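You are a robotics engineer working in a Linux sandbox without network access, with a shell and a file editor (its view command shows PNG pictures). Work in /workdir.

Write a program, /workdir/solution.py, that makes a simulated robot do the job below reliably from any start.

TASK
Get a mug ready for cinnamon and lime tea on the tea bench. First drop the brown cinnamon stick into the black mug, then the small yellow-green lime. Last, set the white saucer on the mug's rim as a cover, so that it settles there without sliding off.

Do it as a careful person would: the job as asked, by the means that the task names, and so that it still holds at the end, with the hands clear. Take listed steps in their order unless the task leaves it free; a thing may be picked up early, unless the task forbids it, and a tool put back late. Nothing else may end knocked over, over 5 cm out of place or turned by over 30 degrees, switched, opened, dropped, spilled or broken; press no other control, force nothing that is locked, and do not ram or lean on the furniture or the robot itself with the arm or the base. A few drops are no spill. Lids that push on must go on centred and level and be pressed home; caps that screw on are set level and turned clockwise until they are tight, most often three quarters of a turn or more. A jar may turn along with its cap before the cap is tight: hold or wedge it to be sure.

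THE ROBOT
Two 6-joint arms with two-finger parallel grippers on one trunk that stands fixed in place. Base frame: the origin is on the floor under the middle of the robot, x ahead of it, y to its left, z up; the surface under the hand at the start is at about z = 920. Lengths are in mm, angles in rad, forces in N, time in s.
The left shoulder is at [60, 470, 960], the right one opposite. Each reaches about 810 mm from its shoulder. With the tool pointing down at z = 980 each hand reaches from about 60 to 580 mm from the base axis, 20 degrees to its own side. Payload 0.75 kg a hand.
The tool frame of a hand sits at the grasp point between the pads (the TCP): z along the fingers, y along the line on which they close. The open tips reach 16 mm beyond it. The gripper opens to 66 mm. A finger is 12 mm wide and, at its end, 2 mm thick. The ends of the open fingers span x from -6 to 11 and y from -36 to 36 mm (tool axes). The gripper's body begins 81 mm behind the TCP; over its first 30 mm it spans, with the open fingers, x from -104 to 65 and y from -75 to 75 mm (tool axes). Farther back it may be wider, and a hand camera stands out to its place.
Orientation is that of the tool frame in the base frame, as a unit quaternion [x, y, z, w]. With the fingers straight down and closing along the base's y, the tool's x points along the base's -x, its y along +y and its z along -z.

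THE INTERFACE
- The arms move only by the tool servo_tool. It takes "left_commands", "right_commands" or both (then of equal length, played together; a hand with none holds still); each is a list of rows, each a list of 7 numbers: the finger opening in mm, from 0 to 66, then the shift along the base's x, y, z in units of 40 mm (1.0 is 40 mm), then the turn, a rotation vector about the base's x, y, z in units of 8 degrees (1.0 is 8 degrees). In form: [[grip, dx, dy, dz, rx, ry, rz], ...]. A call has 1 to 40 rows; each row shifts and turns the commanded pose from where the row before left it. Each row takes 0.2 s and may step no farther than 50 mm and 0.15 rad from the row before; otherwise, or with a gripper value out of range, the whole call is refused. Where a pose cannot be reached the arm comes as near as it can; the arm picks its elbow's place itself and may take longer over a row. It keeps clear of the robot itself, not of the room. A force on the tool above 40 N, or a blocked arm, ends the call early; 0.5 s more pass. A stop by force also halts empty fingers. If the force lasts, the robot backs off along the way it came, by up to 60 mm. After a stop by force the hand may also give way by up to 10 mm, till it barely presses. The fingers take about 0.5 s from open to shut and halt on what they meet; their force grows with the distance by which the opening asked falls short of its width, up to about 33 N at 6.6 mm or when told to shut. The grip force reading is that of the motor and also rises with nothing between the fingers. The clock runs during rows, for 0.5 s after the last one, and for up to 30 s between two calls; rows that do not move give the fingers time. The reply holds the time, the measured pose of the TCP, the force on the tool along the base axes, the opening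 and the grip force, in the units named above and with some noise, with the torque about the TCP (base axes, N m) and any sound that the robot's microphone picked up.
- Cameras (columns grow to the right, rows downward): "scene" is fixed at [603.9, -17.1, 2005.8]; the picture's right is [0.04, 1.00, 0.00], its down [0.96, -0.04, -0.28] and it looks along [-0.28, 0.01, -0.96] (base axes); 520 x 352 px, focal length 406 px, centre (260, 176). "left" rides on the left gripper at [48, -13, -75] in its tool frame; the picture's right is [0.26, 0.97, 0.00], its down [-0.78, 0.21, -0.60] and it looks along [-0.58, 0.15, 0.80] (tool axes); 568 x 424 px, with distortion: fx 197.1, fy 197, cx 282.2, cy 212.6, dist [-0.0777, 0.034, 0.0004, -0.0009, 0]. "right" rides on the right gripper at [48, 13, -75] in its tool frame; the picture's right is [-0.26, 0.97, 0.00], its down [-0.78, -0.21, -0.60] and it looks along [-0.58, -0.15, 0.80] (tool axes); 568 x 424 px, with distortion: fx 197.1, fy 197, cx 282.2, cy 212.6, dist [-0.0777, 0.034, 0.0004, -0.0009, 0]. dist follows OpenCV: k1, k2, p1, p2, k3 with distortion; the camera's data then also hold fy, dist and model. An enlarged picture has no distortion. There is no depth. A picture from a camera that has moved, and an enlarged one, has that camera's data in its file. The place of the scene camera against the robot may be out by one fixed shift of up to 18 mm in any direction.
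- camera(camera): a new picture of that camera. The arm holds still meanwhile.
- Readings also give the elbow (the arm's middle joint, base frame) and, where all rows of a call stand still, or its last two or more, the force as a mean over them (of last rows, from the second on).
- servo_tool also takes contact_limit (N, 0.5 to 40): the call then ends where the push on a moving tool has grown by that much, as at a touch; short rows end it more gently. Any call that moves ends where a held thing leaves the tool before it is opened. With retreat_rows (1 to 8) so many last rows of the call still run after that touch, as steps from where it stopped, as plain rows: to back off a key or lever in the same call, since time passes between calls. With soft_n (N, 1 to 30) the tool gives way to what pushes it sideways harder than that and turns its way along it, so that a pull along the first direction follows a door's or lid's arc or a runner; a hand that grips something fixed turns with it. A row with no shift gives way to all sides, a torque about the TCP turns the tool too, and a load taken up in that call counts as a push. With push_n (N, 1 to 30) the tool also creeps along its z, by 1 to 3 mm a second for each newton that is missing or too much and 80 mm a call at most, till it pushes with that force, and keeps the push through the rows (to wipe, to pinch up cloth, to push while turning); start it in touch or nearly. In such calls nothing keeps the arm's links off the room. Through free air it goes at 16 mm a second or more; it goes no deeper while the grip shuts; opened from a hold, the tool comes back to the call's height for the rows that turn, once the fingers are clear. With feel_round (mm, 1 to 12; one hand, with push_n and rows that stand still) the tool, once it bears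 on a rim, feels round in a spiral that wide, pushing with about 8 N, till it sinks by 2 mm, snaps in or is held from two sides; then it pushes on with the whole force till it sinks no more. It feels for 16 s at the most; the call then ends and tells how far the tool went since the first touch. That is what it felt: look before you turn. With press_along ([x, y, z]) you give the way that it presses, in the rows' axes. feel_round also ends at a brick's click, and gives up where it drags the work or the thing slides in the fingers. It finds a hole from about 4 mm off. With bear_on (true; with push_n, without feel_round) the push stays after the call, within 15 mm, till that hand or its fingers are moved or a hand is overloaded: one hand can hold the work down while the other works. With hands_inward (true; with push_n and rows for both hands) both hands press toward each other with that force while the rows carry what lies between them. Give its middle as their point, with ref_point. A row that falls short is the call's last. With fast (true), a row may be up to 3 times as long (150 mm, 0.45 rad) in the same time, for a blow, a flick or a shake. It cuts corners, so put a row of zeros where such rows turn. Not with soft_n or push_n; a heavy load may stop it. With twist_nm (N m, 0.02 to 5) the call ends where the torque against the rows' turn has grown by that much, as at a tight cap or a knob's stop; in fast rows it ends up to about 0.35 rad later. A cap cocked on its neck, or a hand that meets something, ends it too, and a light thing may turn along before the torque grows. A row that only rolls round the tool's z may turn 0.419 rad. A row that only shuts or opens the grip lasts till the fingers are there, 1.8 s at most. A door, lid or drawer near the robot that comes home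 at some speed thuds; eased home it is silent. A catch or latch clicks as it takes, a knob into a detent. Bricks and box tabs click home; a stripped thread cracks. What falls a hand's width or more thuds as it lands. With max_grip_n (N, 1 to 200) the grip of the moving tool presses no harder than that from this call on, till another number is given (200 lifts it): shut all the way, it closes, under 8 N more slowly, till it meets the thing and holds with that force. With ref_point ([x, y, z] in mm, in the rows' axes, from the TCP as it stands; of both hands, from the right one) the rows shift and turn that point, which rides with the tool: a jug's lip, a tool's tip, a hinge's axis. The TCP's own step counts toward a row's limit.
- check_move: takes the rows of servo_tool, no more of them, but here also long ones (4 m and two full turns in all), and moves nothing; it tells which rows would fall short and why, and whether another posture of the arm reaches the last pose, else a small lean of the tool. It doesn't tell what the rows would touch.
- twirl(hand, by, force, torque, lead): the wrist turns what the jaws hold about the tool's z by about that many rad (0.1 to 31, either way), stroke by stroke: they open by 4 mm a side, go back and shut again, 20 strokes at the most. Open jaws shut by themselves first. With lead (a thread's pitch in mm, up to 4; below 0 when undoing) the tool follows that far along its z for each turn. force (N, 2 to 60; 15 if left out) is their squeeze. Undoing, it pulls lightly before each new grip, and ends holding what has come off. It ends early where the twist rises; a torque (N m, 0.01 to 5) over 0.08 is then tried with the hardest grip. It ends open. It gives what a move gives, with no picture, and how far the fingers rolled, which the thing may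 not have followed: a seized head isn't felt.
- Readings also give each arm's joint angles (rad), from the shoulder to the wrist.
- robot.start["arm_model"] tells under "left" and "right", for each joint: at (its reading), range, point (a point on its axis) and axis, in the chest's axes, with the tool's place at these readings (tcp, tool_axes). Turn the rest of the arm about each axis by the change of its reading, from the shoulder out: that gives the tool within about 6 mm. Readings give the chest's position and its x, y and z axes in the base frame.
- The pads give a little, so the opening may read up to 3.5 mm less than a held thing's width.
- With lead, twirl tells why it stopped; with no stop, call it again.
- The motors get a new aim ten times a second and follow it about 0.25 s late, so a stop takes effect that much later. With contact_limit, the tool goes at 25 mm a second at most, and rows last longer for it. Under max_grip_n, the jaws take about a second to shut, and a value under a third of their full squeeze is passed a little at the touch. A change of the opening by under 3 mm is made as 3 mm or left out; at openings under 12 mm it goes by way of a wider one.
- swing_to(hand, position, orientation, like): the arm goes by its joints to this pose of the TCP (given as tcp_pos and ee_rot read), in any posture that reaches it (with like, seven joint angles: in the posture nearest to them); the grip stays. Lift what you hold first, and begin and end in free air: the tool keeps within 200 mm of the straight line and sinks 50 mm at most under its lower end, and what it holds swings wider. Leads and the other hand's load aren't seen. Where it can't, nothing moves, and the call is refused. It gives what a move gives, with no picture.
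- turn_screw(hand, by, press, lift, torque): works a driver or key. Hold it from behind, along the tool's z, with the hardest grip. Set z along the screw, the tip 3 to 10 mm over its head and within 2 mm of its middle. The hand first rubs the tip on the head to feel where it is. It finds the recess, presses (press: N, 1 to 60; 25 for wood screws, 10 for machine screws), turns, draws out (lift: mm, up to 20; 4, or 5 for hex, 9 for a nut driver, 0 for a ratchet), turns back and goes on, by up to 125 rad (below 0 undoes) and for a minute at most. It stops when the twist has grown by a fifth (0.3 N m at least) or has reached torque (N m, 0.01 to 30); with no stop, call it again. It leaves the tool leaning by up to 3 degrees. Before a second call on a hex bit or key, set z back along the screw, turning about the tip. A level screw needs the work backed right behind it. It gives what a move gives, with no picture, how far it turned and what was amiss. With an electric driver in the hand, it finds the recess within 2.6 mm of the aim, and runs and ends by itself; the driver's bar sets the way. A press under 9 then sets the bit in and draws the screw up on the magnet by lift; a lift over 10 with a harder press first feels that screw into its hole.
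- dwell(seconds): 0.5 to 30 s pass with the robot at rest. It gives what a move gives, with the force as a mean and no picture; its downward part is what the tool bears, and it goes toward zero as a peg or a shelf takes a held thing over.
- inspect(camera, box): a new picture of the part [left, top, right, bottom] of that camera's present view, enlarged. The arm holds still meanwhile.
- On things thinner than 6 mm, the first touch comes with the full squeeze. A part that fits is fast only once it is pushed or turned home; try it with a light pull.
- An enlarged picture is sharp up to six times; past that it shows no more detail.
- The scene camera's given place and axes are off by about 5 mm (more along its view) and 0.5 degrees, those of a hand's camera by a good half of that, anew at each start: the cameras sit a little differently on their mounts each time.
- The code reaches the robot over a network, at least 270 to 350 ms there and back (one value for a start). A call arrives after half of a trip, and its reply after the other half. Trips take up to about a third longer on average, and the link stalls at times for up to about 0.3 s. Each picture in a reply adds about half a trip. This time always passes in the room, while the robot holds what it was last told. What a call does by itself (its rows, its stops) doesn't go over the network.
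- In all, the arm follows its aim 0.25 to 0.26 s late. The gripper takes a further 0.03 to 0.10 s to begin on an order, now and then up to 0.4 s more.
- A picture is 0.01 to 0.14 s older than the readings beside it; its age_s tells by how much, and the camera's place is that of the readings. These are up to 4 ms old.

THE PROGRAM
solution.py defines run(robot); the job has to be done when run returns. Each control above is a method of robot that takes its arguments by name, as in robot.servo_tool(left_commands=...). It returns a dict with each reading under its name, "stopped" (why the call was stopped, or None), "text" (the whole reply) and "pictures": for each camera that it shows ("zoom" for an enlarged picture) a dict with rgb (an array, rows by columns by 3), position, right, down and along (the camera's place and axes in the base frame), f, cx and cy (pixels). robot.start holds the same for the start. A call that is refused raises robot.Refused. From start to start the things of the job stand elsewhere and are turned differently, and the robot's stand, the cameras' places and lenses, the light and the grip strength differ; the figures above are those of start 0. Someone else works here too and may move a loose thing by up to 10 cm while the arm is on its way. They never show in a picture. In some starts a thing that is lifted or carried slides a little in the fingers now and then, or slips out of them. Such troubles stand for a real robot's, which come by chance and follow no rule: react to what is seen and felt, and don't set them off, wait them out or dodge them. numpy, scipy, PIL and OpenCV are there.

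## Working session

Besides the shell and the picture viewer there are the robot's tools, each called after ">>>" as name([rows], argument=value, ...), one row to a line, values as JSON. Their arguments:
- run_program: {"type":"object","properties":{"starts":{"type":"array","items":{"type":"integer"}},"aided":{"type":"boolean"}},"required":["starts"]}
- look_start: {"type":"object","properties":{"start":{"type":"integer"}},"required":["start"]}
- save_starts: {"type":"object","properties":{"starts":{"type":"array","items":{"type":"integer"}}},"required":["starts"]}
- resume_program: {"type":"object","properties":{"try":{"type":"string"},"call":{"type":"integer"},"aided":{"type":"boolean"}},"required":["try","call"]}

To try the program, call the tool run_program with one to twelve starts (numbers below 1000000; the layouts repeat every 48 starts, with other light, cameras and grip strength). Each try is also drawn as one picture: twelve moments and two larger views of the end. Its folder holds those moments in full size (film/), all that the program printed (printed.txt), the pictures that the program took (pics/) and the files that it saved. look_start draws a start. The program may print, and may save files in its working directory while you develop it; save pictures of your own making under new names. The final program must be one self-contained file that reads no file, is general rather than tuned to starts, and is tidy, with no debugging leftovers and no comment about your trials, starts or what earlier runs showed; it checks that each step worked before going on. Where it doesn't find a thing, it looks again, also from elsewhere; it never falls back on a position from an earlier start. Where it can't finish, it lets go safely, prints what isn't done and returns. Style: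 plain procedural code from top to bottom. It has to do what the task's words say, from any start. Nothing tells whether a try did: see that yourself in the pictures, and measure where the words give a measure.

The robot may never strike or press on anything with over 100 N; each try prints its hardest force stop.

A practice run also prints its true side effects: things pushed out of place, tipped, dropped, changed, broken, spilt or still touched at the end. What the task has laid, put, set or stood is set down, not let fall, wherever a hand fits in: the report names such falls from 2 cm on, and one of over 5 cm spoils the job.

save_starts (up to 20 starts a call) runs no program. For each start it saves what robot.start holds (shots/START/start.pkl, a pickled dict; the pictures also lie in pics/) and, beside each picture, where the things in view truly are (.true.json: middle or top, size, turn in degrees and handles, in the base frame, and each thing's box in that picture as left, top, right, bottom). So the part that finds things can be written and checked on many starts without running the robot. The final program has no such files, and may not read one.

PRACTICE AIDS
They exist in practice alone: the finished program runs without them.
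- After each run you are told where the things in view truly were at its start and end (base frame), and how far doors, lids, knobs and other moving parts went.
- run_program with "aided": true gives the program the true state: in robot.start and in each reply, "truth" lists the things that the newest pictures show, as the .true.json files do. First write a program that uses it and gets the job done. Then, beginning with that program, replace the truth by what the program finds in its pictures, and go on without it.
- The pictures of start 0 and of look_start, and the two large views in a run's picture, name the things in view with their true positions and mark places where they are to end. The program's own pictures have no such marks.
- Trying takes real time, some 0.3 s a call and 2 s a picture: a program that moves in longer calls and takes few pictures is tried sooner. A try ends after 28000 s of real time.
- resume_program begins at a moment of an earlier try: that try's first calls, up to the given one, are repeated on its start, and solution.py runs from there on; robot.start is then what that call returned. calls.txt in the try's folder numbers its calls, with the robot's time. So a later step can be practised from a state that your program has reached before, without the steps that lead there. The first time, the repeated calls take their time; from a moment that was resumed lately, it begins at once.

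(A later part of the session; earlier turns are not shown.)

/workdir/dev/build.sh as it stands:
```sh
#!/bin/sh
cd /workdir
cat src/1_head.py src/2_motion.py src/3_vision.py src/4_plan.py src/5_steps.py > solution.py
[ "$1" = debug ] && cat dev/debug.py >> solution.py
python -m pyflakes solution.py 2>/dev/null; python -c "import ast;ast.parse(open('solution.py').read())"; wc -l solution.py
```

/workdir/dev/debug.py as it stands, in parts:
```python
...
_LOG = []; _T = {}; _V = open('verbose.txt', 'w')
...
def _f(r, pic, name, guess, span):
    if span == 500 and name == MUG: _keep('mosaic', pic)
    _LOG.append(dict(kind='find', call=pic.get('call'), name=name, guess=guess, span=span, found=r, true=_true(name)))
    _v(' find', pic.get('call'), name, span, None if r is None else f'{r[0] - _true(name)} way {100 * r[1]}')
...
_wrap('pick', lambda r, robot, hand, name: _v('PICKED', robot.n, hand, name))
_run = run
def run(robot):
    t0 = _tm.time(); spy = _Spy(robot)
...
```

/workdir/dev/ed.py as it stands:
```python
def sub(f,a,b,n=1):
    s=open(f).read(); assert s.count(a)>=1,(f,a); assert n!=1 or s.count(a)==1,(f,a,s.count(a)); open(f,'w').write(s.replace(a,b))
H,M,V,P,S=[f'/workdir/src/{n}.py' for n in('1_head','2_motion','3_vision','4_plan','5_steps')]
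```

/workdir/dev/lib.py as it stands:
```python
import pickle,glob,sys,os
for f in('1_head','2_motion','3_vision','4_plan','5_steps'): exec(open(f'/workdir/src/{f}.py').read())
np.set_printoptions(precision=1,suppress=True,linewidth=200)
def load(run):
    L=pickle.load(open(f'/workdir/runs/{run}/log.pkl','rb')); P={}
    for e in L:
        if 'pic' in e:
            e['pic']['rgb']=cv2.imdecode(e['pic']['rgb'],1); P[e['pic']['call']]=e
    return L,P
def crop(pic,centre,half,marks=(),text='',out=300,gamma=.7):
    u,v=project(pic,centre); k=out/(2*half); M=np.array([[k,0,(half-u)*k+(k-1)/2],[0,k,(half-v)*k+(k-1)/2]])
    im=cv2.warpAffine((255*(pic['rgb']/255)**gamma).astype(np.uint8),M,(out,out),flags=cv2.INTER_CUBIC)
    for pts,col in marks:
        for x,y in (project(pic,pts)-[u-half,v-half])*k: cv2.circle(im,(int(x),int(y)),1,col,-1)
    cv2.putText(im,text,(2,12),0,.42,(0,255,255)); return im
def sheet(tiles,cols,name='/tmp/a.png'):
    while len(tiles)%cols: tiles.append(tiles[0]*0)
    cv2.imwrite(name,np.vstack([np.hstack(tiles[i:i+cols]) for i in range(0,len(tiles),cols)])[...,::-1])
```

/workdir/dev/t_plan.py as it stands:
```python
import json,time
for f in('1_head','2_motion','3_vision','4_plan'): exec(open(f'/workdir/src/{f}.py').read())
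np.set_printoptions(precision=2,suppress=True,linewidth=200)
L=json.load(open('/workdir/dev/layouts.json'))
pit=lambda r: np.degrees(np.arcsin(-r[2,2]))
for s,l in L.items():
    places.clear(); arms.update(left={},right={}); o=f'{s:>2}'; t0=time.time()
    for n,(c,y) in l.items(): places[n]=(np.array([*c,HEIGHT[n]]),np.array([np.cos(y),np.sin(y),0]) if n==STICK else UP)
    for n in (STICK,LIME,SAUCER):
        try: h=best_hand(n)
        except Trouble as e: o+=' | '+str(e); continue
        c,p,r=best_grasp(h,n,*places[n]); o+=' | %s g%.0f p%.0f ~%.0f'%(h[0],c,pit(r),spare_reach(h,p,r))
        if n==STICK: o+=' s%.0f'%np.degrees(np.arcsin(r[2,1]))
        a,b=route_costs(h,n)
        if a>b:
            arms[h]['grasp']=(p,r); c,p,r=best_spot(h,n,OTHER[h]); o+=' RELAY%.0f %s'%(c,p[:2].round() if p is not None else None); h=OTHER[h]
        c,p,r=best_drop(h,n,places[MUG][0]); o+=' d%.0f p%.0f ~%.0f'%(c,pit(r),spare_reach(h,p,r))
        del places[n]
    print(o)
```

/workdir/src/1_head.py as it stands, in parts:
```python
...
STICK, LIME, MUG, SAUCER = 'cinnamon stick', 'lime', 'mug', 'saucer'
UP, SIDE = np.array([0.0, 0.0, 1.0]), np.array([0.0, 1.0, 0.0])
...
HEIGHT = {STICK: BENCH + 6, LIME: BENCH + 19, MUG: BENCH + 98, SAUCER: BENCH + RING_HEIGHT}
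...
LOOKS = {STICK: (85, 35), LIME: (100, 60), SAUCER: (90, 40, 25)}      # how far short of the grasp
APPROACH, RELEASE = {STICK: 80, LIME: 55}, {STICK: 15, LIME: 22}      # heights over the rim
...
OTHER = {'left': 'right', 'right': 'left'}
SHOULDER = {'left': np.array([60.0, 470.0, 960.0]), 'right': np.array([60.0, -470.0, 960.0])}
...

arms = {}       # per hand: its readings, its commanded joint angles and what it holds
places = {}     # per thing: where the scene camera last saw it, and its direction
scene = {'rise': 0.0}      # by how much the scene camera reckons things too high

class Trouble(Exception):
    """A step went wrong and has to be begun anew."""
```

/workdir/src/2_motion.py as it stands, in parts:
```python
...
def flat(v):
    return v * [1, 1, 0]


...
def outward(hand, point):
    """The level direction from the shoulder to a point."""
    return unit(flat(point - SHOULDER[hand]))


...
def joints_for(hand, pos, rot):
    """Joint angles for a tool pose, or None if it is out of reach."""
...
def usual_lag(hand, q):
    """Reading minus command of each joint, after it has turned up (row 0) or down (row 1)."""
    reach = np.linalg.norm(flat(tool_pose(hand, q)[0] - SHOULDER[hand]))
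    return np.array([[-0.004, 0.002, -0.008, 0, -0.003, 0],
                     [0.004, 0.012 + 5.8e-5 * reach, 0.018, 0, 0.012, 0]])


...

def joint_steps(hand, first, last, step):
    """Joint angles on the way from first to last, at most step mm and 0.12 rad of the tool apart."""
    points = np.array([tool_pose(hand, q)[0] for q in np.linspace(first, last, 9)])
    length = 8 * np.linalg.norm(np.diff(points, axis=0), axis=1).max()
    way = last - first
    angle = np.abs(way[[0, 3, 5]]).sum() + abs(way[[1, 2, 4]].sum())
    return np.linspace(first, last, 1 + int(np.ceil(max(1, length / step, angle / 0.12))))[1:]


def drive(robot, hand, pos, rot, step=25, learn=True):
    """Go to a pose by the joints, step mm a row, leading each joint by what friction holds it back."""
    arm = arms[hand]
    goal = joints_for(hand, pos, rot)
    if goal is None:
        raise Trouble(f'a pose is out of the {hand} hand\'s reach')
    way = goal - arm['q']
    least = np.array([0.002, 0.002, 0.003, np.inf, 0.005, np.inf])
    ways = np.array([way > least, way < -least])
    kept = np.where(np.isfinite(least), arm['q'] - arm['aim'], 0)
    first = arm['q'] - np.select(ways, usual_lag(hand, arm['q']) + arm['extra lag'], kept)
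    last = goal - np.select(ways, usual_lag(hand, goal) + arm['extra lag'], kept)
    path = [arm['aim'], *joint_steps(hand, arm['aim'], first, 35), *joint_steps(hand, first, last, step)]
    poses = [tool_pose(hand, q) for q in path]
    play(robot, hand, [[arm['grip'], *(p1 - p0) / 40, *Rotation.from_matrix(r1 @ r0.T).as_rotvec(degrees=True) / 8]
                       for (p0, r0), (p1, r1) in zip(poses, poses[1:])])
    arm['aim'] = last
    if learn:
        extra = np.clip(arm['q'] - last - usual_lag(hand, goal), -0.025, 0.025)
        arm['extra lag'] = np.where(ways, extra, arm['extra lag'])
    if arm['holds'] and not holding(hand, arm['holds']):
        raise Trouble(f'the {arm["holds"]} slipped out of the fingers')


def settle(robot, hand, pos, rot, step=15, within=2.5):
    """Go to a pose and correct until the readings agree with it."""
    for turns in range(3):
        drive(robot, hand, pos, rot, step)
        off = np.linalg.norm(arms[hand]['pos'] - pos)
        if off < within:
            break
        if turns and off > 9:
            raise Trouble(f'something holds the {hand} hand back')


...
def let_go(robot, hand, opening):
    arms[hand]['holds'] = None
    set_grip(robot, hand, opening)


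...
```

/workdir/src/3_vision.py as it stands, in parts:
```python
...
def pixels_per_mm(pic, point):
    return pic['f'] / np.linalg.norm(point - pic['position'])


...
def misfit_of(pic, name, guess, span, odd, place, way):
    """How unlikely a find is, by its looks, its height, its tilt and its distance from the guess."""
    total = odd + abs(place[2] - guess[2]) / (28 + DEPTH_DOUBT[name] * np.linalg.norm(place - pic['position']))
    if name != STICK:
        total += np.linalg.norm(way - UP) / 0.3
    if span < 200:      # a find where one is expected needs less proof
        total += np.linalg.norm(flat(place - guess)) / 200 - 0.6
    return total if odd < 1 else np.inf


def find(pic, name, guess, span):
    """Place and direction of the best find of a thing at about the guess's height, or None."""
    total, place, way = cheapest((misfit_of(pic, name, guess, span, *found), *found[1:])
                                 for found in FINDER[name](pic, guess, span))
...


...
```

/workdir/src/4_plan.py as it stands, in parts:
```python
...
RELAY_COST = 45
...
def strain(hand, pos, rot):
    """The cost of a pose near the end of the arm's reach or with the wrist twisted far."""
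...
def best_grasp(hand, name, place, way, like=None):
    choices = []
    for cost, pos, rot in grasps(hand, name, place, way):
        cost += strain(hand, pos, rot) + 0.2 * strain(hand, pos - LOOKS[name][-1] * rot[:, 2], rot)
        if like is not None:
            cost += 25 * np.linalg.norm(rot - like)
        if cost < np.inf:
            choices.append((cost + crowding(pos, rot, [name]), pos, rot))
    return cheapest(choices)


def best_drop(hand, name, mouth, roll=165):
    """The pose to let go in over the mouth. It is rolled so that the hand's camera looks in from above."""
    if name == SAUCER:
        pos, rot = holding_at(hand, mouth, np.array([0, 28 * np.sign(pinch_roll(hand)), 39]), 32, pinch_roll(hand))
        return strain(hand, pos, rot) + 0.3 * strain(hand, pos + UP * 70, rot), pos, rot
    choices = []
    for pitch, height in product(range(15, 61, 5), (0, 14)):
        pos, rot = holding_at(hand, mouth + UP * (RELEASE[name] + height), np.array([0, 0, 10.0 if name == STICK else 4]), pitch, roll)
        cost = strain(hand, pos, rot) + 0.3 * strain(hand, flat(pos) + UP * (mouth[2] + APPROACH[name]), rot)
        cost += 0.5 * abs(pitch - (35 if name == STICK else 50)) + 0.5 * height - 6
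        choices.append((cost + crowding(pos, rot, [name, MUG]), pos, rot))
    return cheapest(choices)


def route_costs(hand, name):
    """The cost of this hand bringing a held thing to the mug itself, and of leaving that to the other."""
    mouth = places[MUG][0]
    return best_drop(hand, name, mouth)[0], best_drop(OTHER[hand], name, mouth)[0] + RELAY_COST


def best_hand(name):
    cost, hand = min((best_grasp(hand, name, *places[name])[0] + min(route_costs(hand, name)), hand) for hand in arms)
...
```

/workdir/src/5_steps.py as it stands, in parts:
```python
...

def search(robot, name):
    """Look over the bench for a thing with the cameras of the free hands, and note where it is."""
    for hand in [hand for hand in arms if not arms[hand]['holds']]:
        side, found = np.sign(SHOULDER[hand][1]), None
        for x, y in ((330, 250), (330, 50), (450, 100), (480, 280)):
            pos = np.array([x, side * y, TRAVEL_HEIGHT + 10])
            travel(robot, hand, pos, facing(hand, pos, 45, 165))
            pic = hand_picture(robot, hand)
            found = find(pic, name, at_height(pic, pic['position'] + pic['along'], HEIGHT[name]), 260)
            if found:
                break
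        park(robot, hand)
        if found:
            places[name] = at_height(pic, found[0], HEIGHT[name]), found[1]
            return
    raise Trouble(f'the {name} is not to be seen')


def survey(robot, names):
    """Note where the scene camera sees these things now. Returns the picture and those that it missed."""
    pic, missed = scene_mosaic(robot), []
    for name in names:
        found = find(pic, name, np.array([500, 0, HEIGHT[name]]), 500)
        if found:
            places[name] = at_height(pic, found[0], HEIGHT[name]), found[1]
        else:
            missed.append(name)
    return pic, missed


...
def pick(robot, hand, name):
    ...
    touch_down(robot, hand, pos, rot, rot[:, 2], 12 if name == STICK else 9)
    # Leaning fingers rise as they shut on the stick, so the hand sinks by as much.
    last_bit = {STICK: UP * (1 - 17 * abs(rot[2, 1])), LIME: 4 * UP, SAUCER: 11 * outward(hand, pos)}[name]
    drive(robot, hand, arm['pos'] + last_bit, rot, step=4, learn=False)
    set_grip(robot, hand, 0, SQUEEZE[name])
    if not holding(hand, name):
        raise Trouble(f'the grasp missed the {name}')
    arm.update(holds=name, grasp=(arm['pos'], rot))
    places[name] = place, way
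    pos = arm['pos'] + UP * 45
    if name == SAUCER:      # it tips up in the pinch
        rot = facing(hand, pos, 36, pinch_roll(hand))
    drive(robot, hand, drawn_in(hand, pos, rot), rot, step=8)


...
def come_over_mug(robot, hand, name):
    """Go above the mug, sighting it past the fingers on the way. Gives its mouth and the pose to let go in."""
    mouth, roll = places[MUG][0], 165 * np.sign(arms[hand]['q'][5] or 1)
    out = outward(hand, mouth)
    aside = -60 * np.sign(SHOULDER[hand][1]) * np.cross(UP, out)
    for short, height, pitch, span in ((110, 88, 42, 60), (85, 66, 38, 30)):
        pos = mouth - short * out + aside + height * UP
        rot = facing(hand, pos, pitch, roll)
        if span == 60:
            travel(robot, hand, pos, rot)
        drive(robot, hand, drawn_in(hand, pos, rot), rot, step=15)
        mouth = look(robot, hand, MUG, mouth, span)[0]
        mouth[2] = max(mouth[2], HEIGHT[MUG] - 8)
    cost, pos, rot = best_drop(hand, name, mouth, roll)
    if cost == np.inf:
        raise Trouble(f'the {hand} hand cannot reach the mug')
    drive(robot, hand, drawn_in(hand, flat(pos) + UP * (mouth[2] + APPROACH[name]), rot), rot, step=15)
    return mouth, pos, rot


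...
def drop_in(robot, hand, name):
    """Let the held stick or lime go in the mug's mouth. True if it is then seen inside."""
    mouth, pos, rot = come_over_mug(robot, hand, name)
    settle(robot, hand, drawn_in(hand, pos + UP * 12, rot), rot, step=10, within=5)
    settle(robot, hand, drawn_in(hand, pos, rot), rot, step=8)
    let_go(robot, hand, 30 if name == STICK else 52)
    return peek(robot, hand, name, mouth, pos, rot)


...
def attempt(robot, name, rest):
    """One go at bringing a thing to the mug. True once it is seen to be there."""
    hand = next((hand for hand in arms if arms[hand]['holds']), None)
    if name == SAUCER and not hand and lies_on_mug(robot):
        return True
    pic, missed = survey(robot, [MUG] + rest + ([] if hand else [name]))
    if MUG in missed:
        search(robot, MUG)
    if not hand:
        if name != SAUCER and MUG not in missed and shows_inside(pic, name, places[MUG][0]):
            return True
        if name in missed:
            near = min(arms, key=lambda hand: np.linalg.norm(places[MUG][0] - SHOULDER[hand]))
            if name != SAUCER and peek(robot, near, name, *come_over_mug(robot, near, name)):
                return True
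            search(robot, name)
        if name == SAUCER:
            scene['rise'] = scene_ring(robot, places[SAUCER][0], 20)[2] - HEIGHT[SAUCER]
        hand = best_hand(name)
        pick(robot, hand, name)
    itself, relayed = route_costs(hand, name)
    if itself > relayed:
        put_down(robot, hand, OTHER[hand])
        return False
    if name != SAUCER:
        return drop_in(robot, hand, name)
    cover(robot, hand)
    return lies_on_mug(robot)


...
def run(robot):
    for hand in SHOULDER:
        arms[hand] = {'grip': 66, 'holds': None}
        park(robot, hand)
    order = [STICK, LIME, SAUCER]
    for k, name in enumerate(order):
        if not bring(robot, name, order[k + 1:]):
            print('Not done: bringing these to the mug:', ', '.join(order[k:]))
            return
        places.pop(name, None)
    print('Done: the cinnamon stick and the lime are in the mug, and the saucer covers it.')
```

```bash
cd /workdir; cat > /tmp/t.py <<'E'
exec(open('/workdir/dev/lib.py').read())
tiles=[]
for run in sorted(glob.glob('/workdir/runs/014_*')):
    run=os.path.basename(run); L,P=load(run)
    V=open(f'/workdir/runs/{run}/verbose.txt').read().split('\n')
    for c,r in [(int(l.split()[1]),l.split()[-1]) for l in V if l.startswith('inside')]:
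        if c in P and P[c]['kind']=='pic':
            e=P[c]; m=e['truth'][MUG]; pic=e['pic']
            tiles.append(crop(pic,m,60*pixels_per_mm(pic,m),text=f'{run[4:]} {c} {r}',out=180,gamma=1))
for run,c in (('014_start5',42),('011_start5',48)):
    L,P=load(run); e=P[c]; tiles.append(crop(e['pic'],e['truth'][STICK],70,text=run,out=180,gamma=1))
L,P=load('010_start0'); e=P[3]; tiles.append(crop(e['pic'],np.array([743,314,1014.]),70,text='false',out=180,gamma=1))
sheet(tiles,7)
E
python /tmp/t.py
```

```text
(no output)
```

View /tmp/a.png

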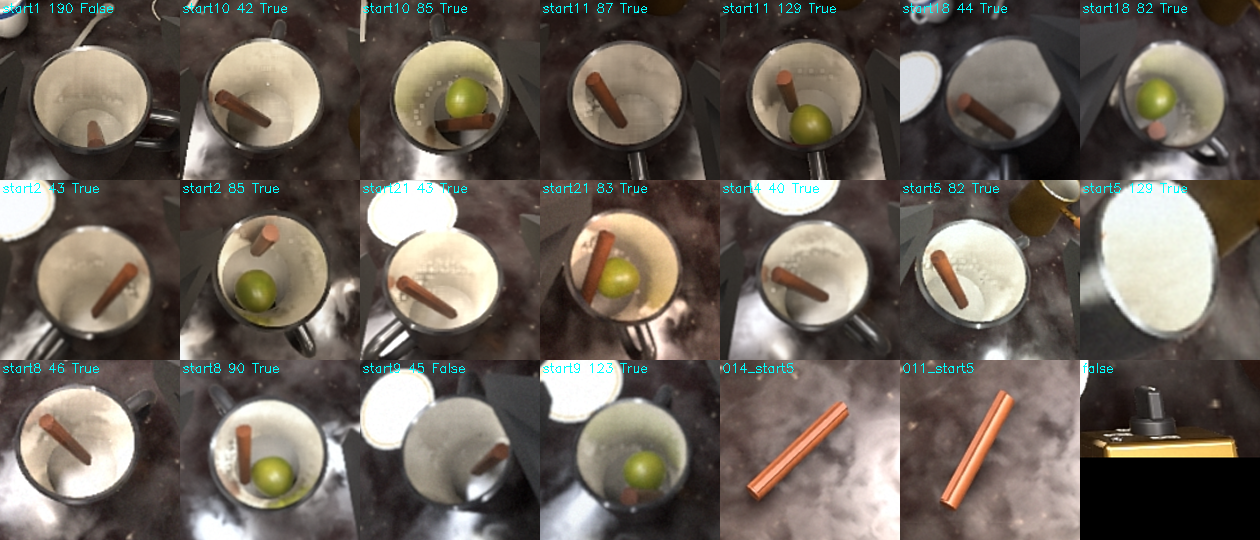

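```bash
cd /workdir; python - <<'E'
exec(open('/workdir/dev/ed.py').read())
sub(V,"> 0.012\n","> 0.007\n")
sub(V,'''    if name != STICK:
        total += np.linalg.norm(way - UP) / 0.3
''','''    if name == STICK:      # brown things out of reach don't count
        total += max(0, min(np.linalg.norm(place - shoulder) for shoulder in SHOULDER.values()) - 660) / 40
    else:
        total += np.linalg.norm(way - UP) / 0.3
''')
sub(P,"0.3 * strain(hand, pos + UP * 70, rot), pos","0.3 * min(100, strain(hand, pos + UP * 70, rot)), pos")
sub(P,"0.3 * strain(hand, flat(pos) + UP * (mouth[2] + APPROACH[name]), rot)","0.3 * min(100, strain(hand, flat(pos) + UP * (mouth[2] + APPROACH[name]), rot))")
sub(P,"0.2 * strain(hand, pos - LOOKS[name][-1] * rot[:, 2], rot)","0.2 * min(100, strain(hand, pos - LOOKS[name][-1] * rot[:, 2], rot))")
sub(P,'''    mouth = places[MUG][0]
    return best_drop(hand, name, mouth)[0], best_drop(OTHER[hand], name, mouth)[0] + RELAY_COST
''','''    mouth = places[MUG][0]
    own, other = (best_drop(each, name, mouth + arms[each]['farther'] * outward(each, mouth))[0]
                  for each in (hand, OTHER[hand]))
    return own, other + RELAY_COST
''')
sub(S,'''    cost, pos, rot = best_drop(hand, name, mouth, roll)
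''','''    arms[hand]['farther'] = np.clip((mouth - places[MUG][0]) @ out, 0, 35)
    cost, pos, rot = best_drop(hand, name, mouth, roll)
''')
sub(S,"arms[hand] = {'grip': 66, 'holds': None}","arms[hand] = {'grip': 66, 'holds': None, 'farther': 8}")
sub(H,"arms = {}       # per hand: its readings, its commanded joint angles and what it holds\n","# Per hand: its readings, its commanded joint angles, what it holds, and how much farther off\n# it finds the mug than the scene camera has it.\narms = {}\n")
sub(H,"scene = {'rise': 0.0} ","dropped = set()     # what has been let go in the mug's mouth\nscene = {'rise': 0.0} ")
sub(S,'''    """Look over the bench for a thing with the cameras of the free hands, and note where it is."""''','''    """Look over the bench for a thing with the cameras of the free hands. True if its place is then known."""''')
sub(S,'''            return
    raise Trouble(f'the {name} is not to be seen')
''','''            return True
    return False
''')
sub(S,'''        found = find(pic, name, np.array([500, 0, HEIGHT[name]]), 500)
''','''        if name == MUG and name in places:      # it has look-alikes, and is never moved far
            found = find(pic, name, places[name][0], 130)
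        else:
            found = find(pic, name, np.array([500, 0, HEIGHT[name]]), 500)
''')
sub(S,'''    if MUG in missed:
        search(robot, MUG)
''','''    if MUG not in places and not search(robot, MUG):
        raise Trouble('the mug is not to be seen')
''')
sub(S,'''            search(robot, name)
''','''            if not search(robot, name):
                if name in dropped:     # it is nowhere else, so the mug's wall hides it
                    return True
                raise Trouble(f'the {name} is not to be seen')
''')
sub(S,'''    let_go(robot, hand, 30 if name == STICK else 52)
''','''    let_go(robot, hand, 30 if name == STICK else 52)
    dropped.add(name)
''')
sub(S,'''    places[name] = place, way
    pos = arm''','''    places[name] = place, way
    dropped.discard(name)
    pos = arm''')
sub(M,'''    """Joint angles on the way from first to last, at most step mm and 0.12 rad of the tool apart."""''','''    """Joint angles on the way from first to last, at most step mm and 0.12 rad of the tool apart.

    With an ease over 1 the steps shorten toward the end.
    """''')
sub(M,"def joint_steps(hand, first, last, step):","def joint_steps(hand, first, last, step, ease):")
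sub(M,"    return np.linspace(first, last, 1 + int(np.ceil(max(1, length / step, angle / 0.12))))[1:]\n","    count = int(np.ceil(ease * max(0.5, length / step, angle / 0.12)))\n    return last - way * np.linspace(1, 0, count + 1)[1:, None] ** ease\n")
sub(M,"first, 35), *joint_steps(hand, first, last, step)]","first, 35, 1), *joint_steps(hand, first, last, step, 1.5)]")
sub(M,'''        extra = np.clip(arm['q'] - last - usual_lag(hand, goal), -0.025, 0.025)
        arm['extra lag'] = np.where(ways, extra, arm['extra lag'])
''','''        extra = np.clip(arm['q'] - last - usual_lag(hand, goal), -0.02, 0.02)
        arm['extra lag'] += 0.6 * ways * (extra - arm['extra lag'])
''')
sub(M,'''    for turns in range(3):
        drive(robot, hand, pos, rot, step)
        off = np.linalg.norm(arms[hand]['pos'] - pos)
        if off < within:
            break
        if turns and off > 9:
''','''    for turns in range(4):
        drive(robot, hand, pos, rot, step)
        off = np.linalg.norm(arms[hand]['pos'] - pos)
        if off < within * (1 + turns // 2):
            break
        if turns > 1 and off > 10:
''')
D='/workdir/dev/debug.py'
sub(D,"_run = run\n",'''_drive = drive
def drive(robot, hand, pos, rot, step=25, learn=True):
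    a = arms[hand]; q0, aim0 = a['q'], a['aim']
    _drive(robot, hand, pos, rot, step, learn)
    _LOG.append(dict(kind='drive', call=robot.n, hand=hand, q0=q0, aim0=aim0, goal=joints_for(hand, pos, rot), q=a['q'], aim=a['aim'], step=step, learn=learn, holds=a['holds'], F=robot.F))
_run = run
''')
sub(D,"if span == 500 and name == MUG:","if span in (500, 130) and name == MUG:")
sub('/workdir/dev/t_plan.py',"arms.update(left={},right={})","arms.update(left={'farther':8},right={'farther':8})")
E
sh dev/build.sh debug; python dev/t_plan.py | grep -c RELAY; python dev/t_plan.py | grep "RELAY\|no hand"
```

```text
997 solution.py
6
 1 | r g0 p65 ~190 s0 RELAY14 [371.  55.] d19 p20 ~59 | l g3 p65 ~43 d27 p20 ~52 | l g15 p47 ~216 d0 p32 ~74
 5 | r g0 p65 ~82 s0 RELAY9 [441. -10.] d14 p25 ~49 | l g0 p65 ~108 d21 p20 ~54 | l g15 p47 ~161 d0 p32 ~76
10 | r g0 p65 ~163 s0 d1 p35 ~71 | r g0 p65 ~70 d9 p35 ~65 | l g15 p47 ~171 RELAY30 [497.  33.] d0 p32 ~125
11 | r g6 p63 ~74 s10 RELAY2 [398. -27.] d13 p25 ~69 | l g0 p65 ~175 d21 p25 ~58 | l g15 p47 ~196 d0 p32 ~95
17 | r g0 p65 ~142 s0 RELAY0 [411. -40.] d3 p35 ~65 | l g0 p65 ~186 d9 p35 ~59 | l g29 p47 ~146 d0 p32 ~119
24 | r g0 p65 ~175 s0 RELAY4 [413. -40.] d4 p35 ~60 | l g0 p65 ~98 d10 p35 ~54 | l g47 p47 ~103 d0 p32 ~113
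```

>>> run_program(starts=[5,1,4,9,11,18,6,7,12,13], aided=true)

```text
start 5: the program ran to its end; ended at 427 s after 245 calls; force stops 0; side effects: none; picture: runs/015_start5/film.png
truly, at the start (base frame, mm): cinnamon stick middle [551.0, -136.0, 926.0], turned -144.0 degrees; mug middle [695.0, 94.0, 969.0], turned -63.0 degrees; lime middle [527.0, 169.0, 939.0], turned 68.0 degrees; saucer middle [636.0, 274.0, 928.0], turned -112.0 degrees
truly, at the end (base frame, mm): mug middle [694.0, 94.0, 969.0], turned -63.0 degrees; saucer middle [685.0, 110.0, 1024.0], turned -127.0 degrees
truly, parts that move: tokens drawer slides from 0 (shut) to 336 (open) mm: 0 at the start, 0 to 0 on the way, 0 at the end; tea plunger slides from 0 (shut) to 12 (open) mm: -0 at the start, -0 to -0 on the way, -0 at the end; mill crank turns from 0 (shut) to 360 (open) degrees: -0 at the start, -0 to -0 on the way, -0 at the end; spoons drawer slides from 0 (shut) to 336 (open) mm: 0 at the start, 0 to 0 on the way, 0 at the end; sugar plunger slides from 0 (shut) to 12 (open) mm: -0 at the start, -0 to -0 on the way, -0 at the end; coffee plunger slides from 0 (shut) to 12 (open) mm: -0 at the start, -0 to -0 on the way, -0 at the end; coffee plate dial turns from 0 (shut) to 160 (open) degrees: 0 at the start, 0 to 0 on the way, 0 at the end; gas knob turns from 0 (shut) to 160 (open) degrees: 0 at the start, 0 to 0 on the way, 0 at the end
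relay; the saucer is not where it was
the saucer is not held as it should be
Done: the cinnamon stick and the lime are in the mug, and the saucer covers it.
calls 245 real 643s

start 1: the program ran to its end; ended at 340 s after 189 calls; force stops 0; side effects: none; picture: runs/015_start1/film.png
truly, at the start (base frame, mm): cinnamon stick middle [425.0, -177.0, 926.0], turned 13.0 degrees; mug middle [648.0, 19.0, 969.0], turned -61.0 degrees; lime middle [427.0, -35.0, 939.0], turned -112.0 degrees; saucer middle [535.0, 190.0, 928.0], turned -56.0 degrees; tea glass middle [560.0, -380.0, 966.0], turned 150.0 degrees; gas knob middle [587.0, 610.0, 962.0], turned to 0.0 degrees (shut 0.0, open 160.0); coffee pot middle [643.0, 388.0, 972.0], turned -65.0 degrees; serving tray middle [645.0, -600.0, 930.0], turned 0.0 degrees
truly, at the end (base frame, mm): cinnamon stick middle [667.0, 30.0, 966.0], turned 53.0 degrees; mug middle [648.0, 19.0, 969.0], turned -61.0 degrees; saucer middle [638.0, 35.0, 1024.0], turned -65.0 degrees; tea glass middle [560.0, -380.0, 966.0], turned 150.0 degrees; coffee pot middle [643.0, 388.0, 972.0], turned -65.0 degrees
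truly, parts that move: gas knob turns from 0 (shut) to 160 (open) degrees: 0 at the start, 0 to 0 on the way, 0 at the end; sugar plunger slides from 0 (shut) to 12 (open) mm: -0 at the start, -0 to -0 on the way, -0 at the end; tea plunger slides from 0 (shut) to 12 (open) mm: -0 at the start, -0 to -0 on the way, -0 at the end; coffee plate dial turns from 0 (shut) to 160 (open) degrees: 0 at the start, 0 to 0 on the way, 0 at the end; coffee plunger slides from 0 (shut) to 12 (open) mm: -0 at the start, -0 to -0 on the way, -0 at the end
relay; Done: the cinnamon stick and the lime are in the mug, and the saucer covers it.
calls 189 real 511s

start 4: the program ran to its end; ended at 247 s after 133 calls; force stops 0; side effects: none; picture: runs/015_start4/film.png
truly, at the start (base frame, mm): cinnamon stick middle [295.0, -111.0, 926.0], turned -160.0 degrees; mug middle [520.0, 11.0, 969.0], turned -90.0 degrees; lime middle [380.0, 52.0, 939.0], turned -54.0 degrees; saucer middle [611.0, 159.0, 928.0], turned -45.0 degrees; tea glass middle [560.0, -330.0, 966.0], turned 150.0 degrees; gas knob middle [587.0, 660.0, 962.0], turned to 0.0 degrees (shut 0.0, open 160.0); water glass middle [560.0, -730.0, 978.0], turned 0.0 degrees; coffee pot middle [643.0, 438.0, 972.0], turned -65.0 degrees; serving tray middle [645.0, -550.0, 930.0], turned 0.0 degrees
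truly, at the end (base frame, mm): mug middle [520.0, 11.0, 969.0], turned -90.0 degrees; saucer middle [520.0, 29.0, 1024.0], turned -58.0 degrees; tea glass middle [560.0, -330.0, 966.0], turned 150.0 degrees; water glass middle [560.0, -730.0, 978.0], turned 0.0 degrees; coffee pot middle [643.0, 438.0, 972.0], turned -65.0 degrees; serving tray middle [645.0, -550.0, 930.0], turned 0.0 degrees
truly, parts that move: gas knob turns from 0 (shut) to 160 (open) degrees: 0 at the start, 0 to 0 on the way, 0 at the end; tokens drawer slides from 0 (shut) to 336 (open) mm: 0 at the start, 0 to 0 on the way, 0 at the end; spoons drawer slides from 0 (shut) to 336 (open) mm: 0 at the start, 0 to 0 on the way, 0 at the end; sugar plunger slides from 0 (shut) to 12 (open) mm: -0 at the start, -0 to -0 on the way, -0 at the end; coffee plate dial turns from 0 (shut) to 160 (open) degrees: 0 at the start, 0 to 0 on the way, 0 at the end; coffee plunger slides from 0 (shut) to 12 (open) mm: -0 at the start, -0 to -0 on the way, -0 at the end; tea plunger slides from 0 (shut) to 12 (open) mm: -0 at the start, -0 to -0 on the way, -0 at the end
Done: the cinnamon stick and the lime are in the mug, and the saucer covers it.
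calls 133 real 362s

start 9: the program ran to its end; ended at 323 s after 233 calls; force stops 0; side effects: none; picture: runs/015_start9/film.png
truly, at the start (base frame, mm): cinnamon stick middle [368.0, -219.0, 926.0], turned -96.0 degrees; mug middle [621.0, -22.0, 969.0], turned 12.0 degrees; lime middle [440.0, 24.0, 939.0], turned 178.0 degrees; saucer middle [656.0, 106.0, 928.0], turned -176.0 degrees; tea glass middle [610.0, -380.0, 966.0], turned 150.0 degrees; gas knob middle [637.0, 610.0, 962.0], turned to 0.0 degrees (shut 0.0, open 160.0)
truly, at the end (base frame, mm): cinnamon stick middle [609.0, -16.0, 964.0], turned -69.0 degrees; mug middle [621.0, -23.0, 969.0], turned 12.0 degrees; lime middle [612.0, -36.0, 946.0], turned -106.0 degrees; saucer middle [709.0, 42.0, 928.0], turned -173.0 degrees; tea glass middle [610.0, -380.0, 966.0], turned 150.0 degrees
truly, parts that move: gas knob turns from 0 (shut) to 160 (open) degrees: 0 at the start, 0 to 0 on the way, 0 at the end; tokens drawer slides from 0 (shut) to 336 (open) mm: 0 at the start, 0 to 0 on the way, 0 at the end; spoons drawer slides from 0 (shut) to 336 (open) mm: 0 at the start, 0 to 0 on the way, 0 at the end; coffee plate dial turns from 0 (shut) to 160 (open) degrees: 0 at the start, 0 to 0 on the way, 0 at the end; coffee plunger slides from 0 (shut) to 12 (open) mm: -0 at the start, -0 to -0 on the way, -0 at the end; sugar plunger slides from 0 (shut) to 12 (open) mm: -0 at the start, -0 to -0 on the way, -0 at the end
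the saucer is not where it was
no hand can bring the saucer to the mug
no hand can bring the saucer to the mug
no hand can bring the saucer to the mug
no hand can bring the saucer to the mug
no hand can bring the saucer to the mug
no hand can bring the saucer to the mug
no hand can bring the saucer to the mug
Not done: bringing these to the mug: saucer
calls 233 real 496s

start 11: the program ran to its end; ended at 436 s after 257 calls; force stops 0; side effects: none; picture: runs/015_start11/film.png
truly, at the start (base frame, mm): cinnamon stick middle [512.0, -149.0, 926.0], turned 138.0 degrees; mug middle [615.0, 70.0, 969.0], turned 152.0 degrees; lime middle [426.0, 153.0, 939.0], turned 130.0 degrees; saucer middle [586.0, 246.0, 928.0], turned 120.0 degrees; tea glass middle [610.0, -330.0, 966.0], turned 150.0 degrees; water glass middle [610.0, -730.0, 978.0], turned 0.0 degrees
truly, at the end (base frame, mm): cinnamon stick middle [652.0, 79.0, 966.0], turned 64.0 degrees; mug middle [614.0, 70.0, 969.0], turned 152.0 degrees; saucer middle [628.0, 62.0, 1024.0], turned 109.0 degrees
truly, parts that move: gas knob turns from 0 (shut) to 160 (open) degrees: 0 at the start, 0 to 0 on the way, 0 at the end; tokens drawer slides from 0 (shut) to 336 (open) mm: 0 at the start, 0 to 0 on the way, 0 at the end; spoons drawer slides from 0 (shut) to 336 (open) mm: 0 at the start, 0 to 0 on the way, 0 at the end; sugar plunger slides from 0 (shut) to 12 (open) mm: -0 at the start, -0 to -0 on the way, -0 at the end; mill crank turns from 0 (shut) to 360 (open) degrees: -0 at the start, -0 to -0 on the way, -0 at the end; coffee plunger slides from 0 (shut) to 12 (open) mm: -0 at the start, -0 to -0 on the way, -0 at the end; coffee plate dial turns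 from 0 (shut) to 160 (open) degrees: 0 at the start, 0 to 0 on the way, 0 at the end; tea plunger slides from 0 (shut) to 12 (open) mm: -0 at the start, -0 to -0 on the way, -0 at the end
the grasp missed the cinnamon stick
the grasp missed the cinnamon stick
relay; Done: the cinnamon stick and the lime are in the mug, and the saucer covers it.
calls 257 real 611s

start 18: the program ran to its end; ended at 239 s after 138 calls; force stops 0; side effects: none; picture: runs/015_start18/film.png
truly, at the start (base frame, mm): cinnamon stick middle [480.0, -82.0, 926.0], turned -94.0 degrees; mug middle [597.0, 53.0, 969.0], turned -149.0 degrees; lime middle [340.0, 42.0, 939.0], turned -98.0 degrees; saucer middle [603.0, 236.0, 928.0], turned 88.0 degrees; tea glass middle [610.0, -330.0, 966.0], turned 150.0 degrees; water glass middle [610.0, -730.0, 978.0], turned 0.0 degrees
truly, at the end (base frame, mm): mug middle [597.0, 53.0, 969.0], turned -149.0 degrees; saucer middle [605.0, 67.0, 1025.0], turned 72.0 degrees; tea glass middle [610.0, -330.0, 966.0], turned 150.0 degrees
truly, parts that move: tokens drawer slides from 0 (shut) to 336 (open) mm: 0 at the start, 0 to 0 on the way, 0 at the end; tea plunger slides from 0 (shut) to 12 (open) mm: -0 at the start, -0 to -0 on the way, -0 at the end; sugar plunger slides from 0 (shut) to 12 (open) mm: -0 at the start, -0 to -0 on the way, -0 at the end; spoons drawer slides from 0 (shut) to 336 (open) mm: 0 at the start, 0 to 0 on the way, 0 at the end; coffee plunger slides from 0 (shut) to 12 (open) mm: -0 at the start, -0 to -0 on the way, -0 at the end; coffee plate dial turns from 0 (shut) to 160 (open) degrees: 0 at the start, 0 to 0 on the way, 0 at the end; gas knob turns from 0 (shut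) to 160 (open) degrees: 0 at the start, 0 to 0 on the way, 0 at the end
Done: the cinnamon stick and the lime are in the mug, and the saucer covers it.
calls 138 real 362s

start 6: the program ran to its end; ended at 234 s after 136 calls; force stops 0; side effects: none; picture: runs/015_start6/film.png
truly, at the start (base frame, mm): cinnamon stick middle [370.0, -192.0, 926.0], turned 3.0 degrees; mug middle [534.0, -16.0, 969.0], turned -16.0 degrees; lime middle [317.0, 129.0, 939.0], turned -167.0 degrees; saucer middle [598.0, 113.0, 928.0], turned -98.0 degrees; tea glass middle [560.0, -380.0, 966.0], turned 150.0 degrees; gas knob middle [587.0, 610.0, 962.0], turned to 0.0 degrees (shut 0.0, open 160.0); coffee pot middle [643.0, 388.0, 972.0], turned -65.0 degrees; serving tray middle [645.0, -600.0, 930.0], turned 0.0 degrees; water glass middle [560.0, -780.0, 978.0], turned 0.0 degrees
truly, at the end (base frame, mm): mug middle [534.0, -16.0, 969.0], turned -16.0 degrees; saucer middle [513.0, -10.0, 1024.0], turned -112.0 degrees; tea glass middle [560.0, -380.0, 966.0], turned 150.0 degrees; gas knob middle [587.0, 610.0, 962.0], turned to 0.0 degrees (shut 0.0, open 160.0); coffee pot middle [643.0, 388.0, 972.0], turned -65.0 degrees
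truly, parts that move: gas knob turns from 0 (shut) to 160 (open) degrees: 0 at the start, 0 to 0 on the way, 0 at the end; sugar plunger slides from 0 (shut) to 12 (open) mm: -0 at the start, -0 to -0 on the way, -0 at the end; coffee plate dial turns from 0 (shut) to 160 (open) degrees: 0 at the start, 0 to 0 on the way, 0 at the end; coffee plunger slides from 0 (shut) to 12 (open) mm: -0 at the start, -0 to -0 on the way, -0 at the end
Done: the cinnamon stick and the lime are in the mug, and the saucer covers it.
calls 136 real 361s

start 7: the program ran to its end; ended at 130 s after 122 calls; force stops 0; side effects: none; picture: runs/015_start7/film.png
truly, at the start (base frame, mm): cinnamon stick middle [316.0, -166.0, 926.0], turned -16.0 degrees; mug middle [551.0, 53.0, 969.0], turned -1.0 degrees; lime middle [373.0, 71.0, 939.0], turned 19.0 degrees; saucer middle [564.0, 176.0, 928.0], turned 103.0 degrees; tea glass middle [560.0, -330.0, 966.0], turned 150.0 degrees; gas knob middle [587.0, 660.0, 962.0], turned to 0.0 degrees (shut 0.0, open 160.0); water glass middle [560.0, -730.0, 978.0], turned 0.0 degrees; coffee pot middle [643.0, 438.0, 972.0], turned -65.0 degrees; serving tray middle [645.0, -550.0, 930.0], turned 0.0 degrees
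truly, at the end (base frame, mm): cinnamon stick middle [316.0, -166.0, 926.0], turned -16.0 degrees; mug middle [551.0, 53.0, 969.0], turned -1.0 degrees; lime middle [373.0, 71.0, 939.0], turned 19.0 degrees; saucer middle [564.0, 176.0, 928.0], turned 103.0 degrees; gas knob middle [587.0, 660.0, 962.0], turned to 0.0 degrees (shut 0.0, open 160.0); water glass middle [560.0, -730.0, 978.0], turned 0.0 degrees; coffee pot middle [643.0, 438.0, 972.0], turned -65.0 degrees; serving tray middle [645.0, -550.0, 930.0], turned 0.0 degrees
truly, parts that move: gas knob turns from 0 (shut) to 160 (open) degrees: 0 at the start, 0 to 0 on the way, 0 at the end
a pose is out of the right hand's reach
a pose is out of the right hand's reach
a pose is out of the right hand's reach
a pose is out of the right hand's reach
a pose is out of the right hand's reach
a pose is out of the right hand's reach
a pose is out of the right hand's reach
a pose is out of the right hand's reach
Not done: bringing these to the mug: cinnamon stick, lime, saucer
calls 122 real 181s

start 12: the program ran to its end; ended at 246 s after 139 calls; force stops 0; side effects: none; picture: runs/015_start12/film.png
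truly, at the start (base frame, mm): cinnamon stick middle [450.0, -280.0, 926.0], turned 20.0 degrees; mug middle [638.0, -24.0, 969.0], turned 31.0 degrees; lime middle [388.0, -96.0, 939.0], turned -41.0 degrees; saucer middle [582.0, 141.0, 928.0], turned 140.0 degrees; gas knob middle [637.0, 560.0, 962.0], turned to 0.0 degrees (shut 0.0, open 160.0); spark button middle [645.0, 680.0, 964.0], slid to -0.0 (shut 0.0, open 4.0)
truly, at the end (base frame, mm): mug middle [638.0, -25.0, 969.0], turned 31.0 degrees; saucer middle [623.0, -34.0, 1024.0], turned 127.0 degrees; tea glass middle [610.0, -430.0, 966.0], turned 150.0 degrees; gas knob middle [637.0, 560.0, 962.0], turned to 0.0 degrees (shut 0.0, open 160.0)
truly, parts that move: gas knob turns from 0 (shut) to 160 (open) degrees: 0 at the start, 0 to 0 on the way, 0 at the end; spark button slides from 0 (shut) to 4 (open) mm: -0 at the start, -0 to -0 on the way, -0 at the end; tokens drawer slides from 0 (shut) to 336 (open) mm: 0 at the start, 0 to 0 on the way, 0 at the end; spoons drawer slides from 0 (shut) to 336 (open) mm: 0 at the start, 0 to 0 on the way, 0 at the end; tea plunger slides from 0 (shut) to 12 (open) mm: -0 at the start, -0 to -0 on the way, -0 at the end; coffee plunger slides from 0 (shut) to 12 (open) mm: -0 at the start, -0 to -0 on the way, -0 at the end; sugar plunger slides from 0 (shut) to 12 (open) mm: -0 at the start, -0 to -0 on the way, -0 at the end; coffee plate dial turns from 0 (shut) to 160 (open) degrees: 0 at the start, 0 to 0 on the way, 0 at the end
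Done: the cinnamon stick and the lime are in the mug, and the saucer covers it.
calls 139 real 369s

start 13: the program ran to its end; ended at 239 s after 130 calls; force stops 0; side effects: none; picture: runs/015_start13/film.png
truly, at the start (base frame, mm): cinnamon stick middle [367.0, -255.0, 926.0], turned 117.0 degrees; mug middle [530.0, -6.0, 969.0], turned -168.0 degrees; lime middle [307.0, 110.0, 939.0], turned 128.0 degrees; saucer middle [555.0, 143.0, 928.0], turned 68.0 degrees; tea glass middle [560.0, -380.0, 966.0], turned 150.0 degrees; gas knob middle [587.0, 610.0, 962.0], turned to 0.0 degrees (shut 0.0, open 160.0); coffee pot middle [643.0, 388.0, 972.0], turned -65.0 degrees; serving tray middle [645.0, -600.0, 930.0], turned 0.0 degrees
truly, at the end (base frame, mm): cinnamon stick middle [535.0, -15.0, 963.0], turned 131.0 degrees; mug middle [530.0, -6.0, 969.0], turned -167.0 degrees; saucer middle [549.0, -2.0, 1024.0], turned 57.0 degrees; tea glass middle [560.0, -380.0, 966.0], turned 150.0 degrees; coffee pot middle [643.0, 388.0, 972.0], turned -65.0 degrees
truly, parts that move: gas knob turns from 0 (shut) to 160 (open) degrees: 0 at the start, 0 to 0 on the way, 0 at the end; tea plunger slides from 0 (shut) to 12 (open) mm: -0 at the start, -0 to -0 on the way, -0 at the end; mill crank turns from 0 (shut) to 360 (open) degrees: -0 at the start, -0 to -0 on the way, -0 at the end; coffee plunger slides from 0 (shut) to 12 (open) mm: -0 at the start, -0 to -0 on the way, -0 at the end; coffee plate dial turns from 0 (shut) to 160 (open) degrees: 0 at the start, 0 to 0 on the way, 0 at the end; sugar plunger slides from 0 (shut) to 12 (open) mm: -0 at the start, -0 to -0 on the way, -0 at the end
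Done: the cinnamon stick and the lime are in the mug, and the saucer covers it.
calls 130 real 363s
```

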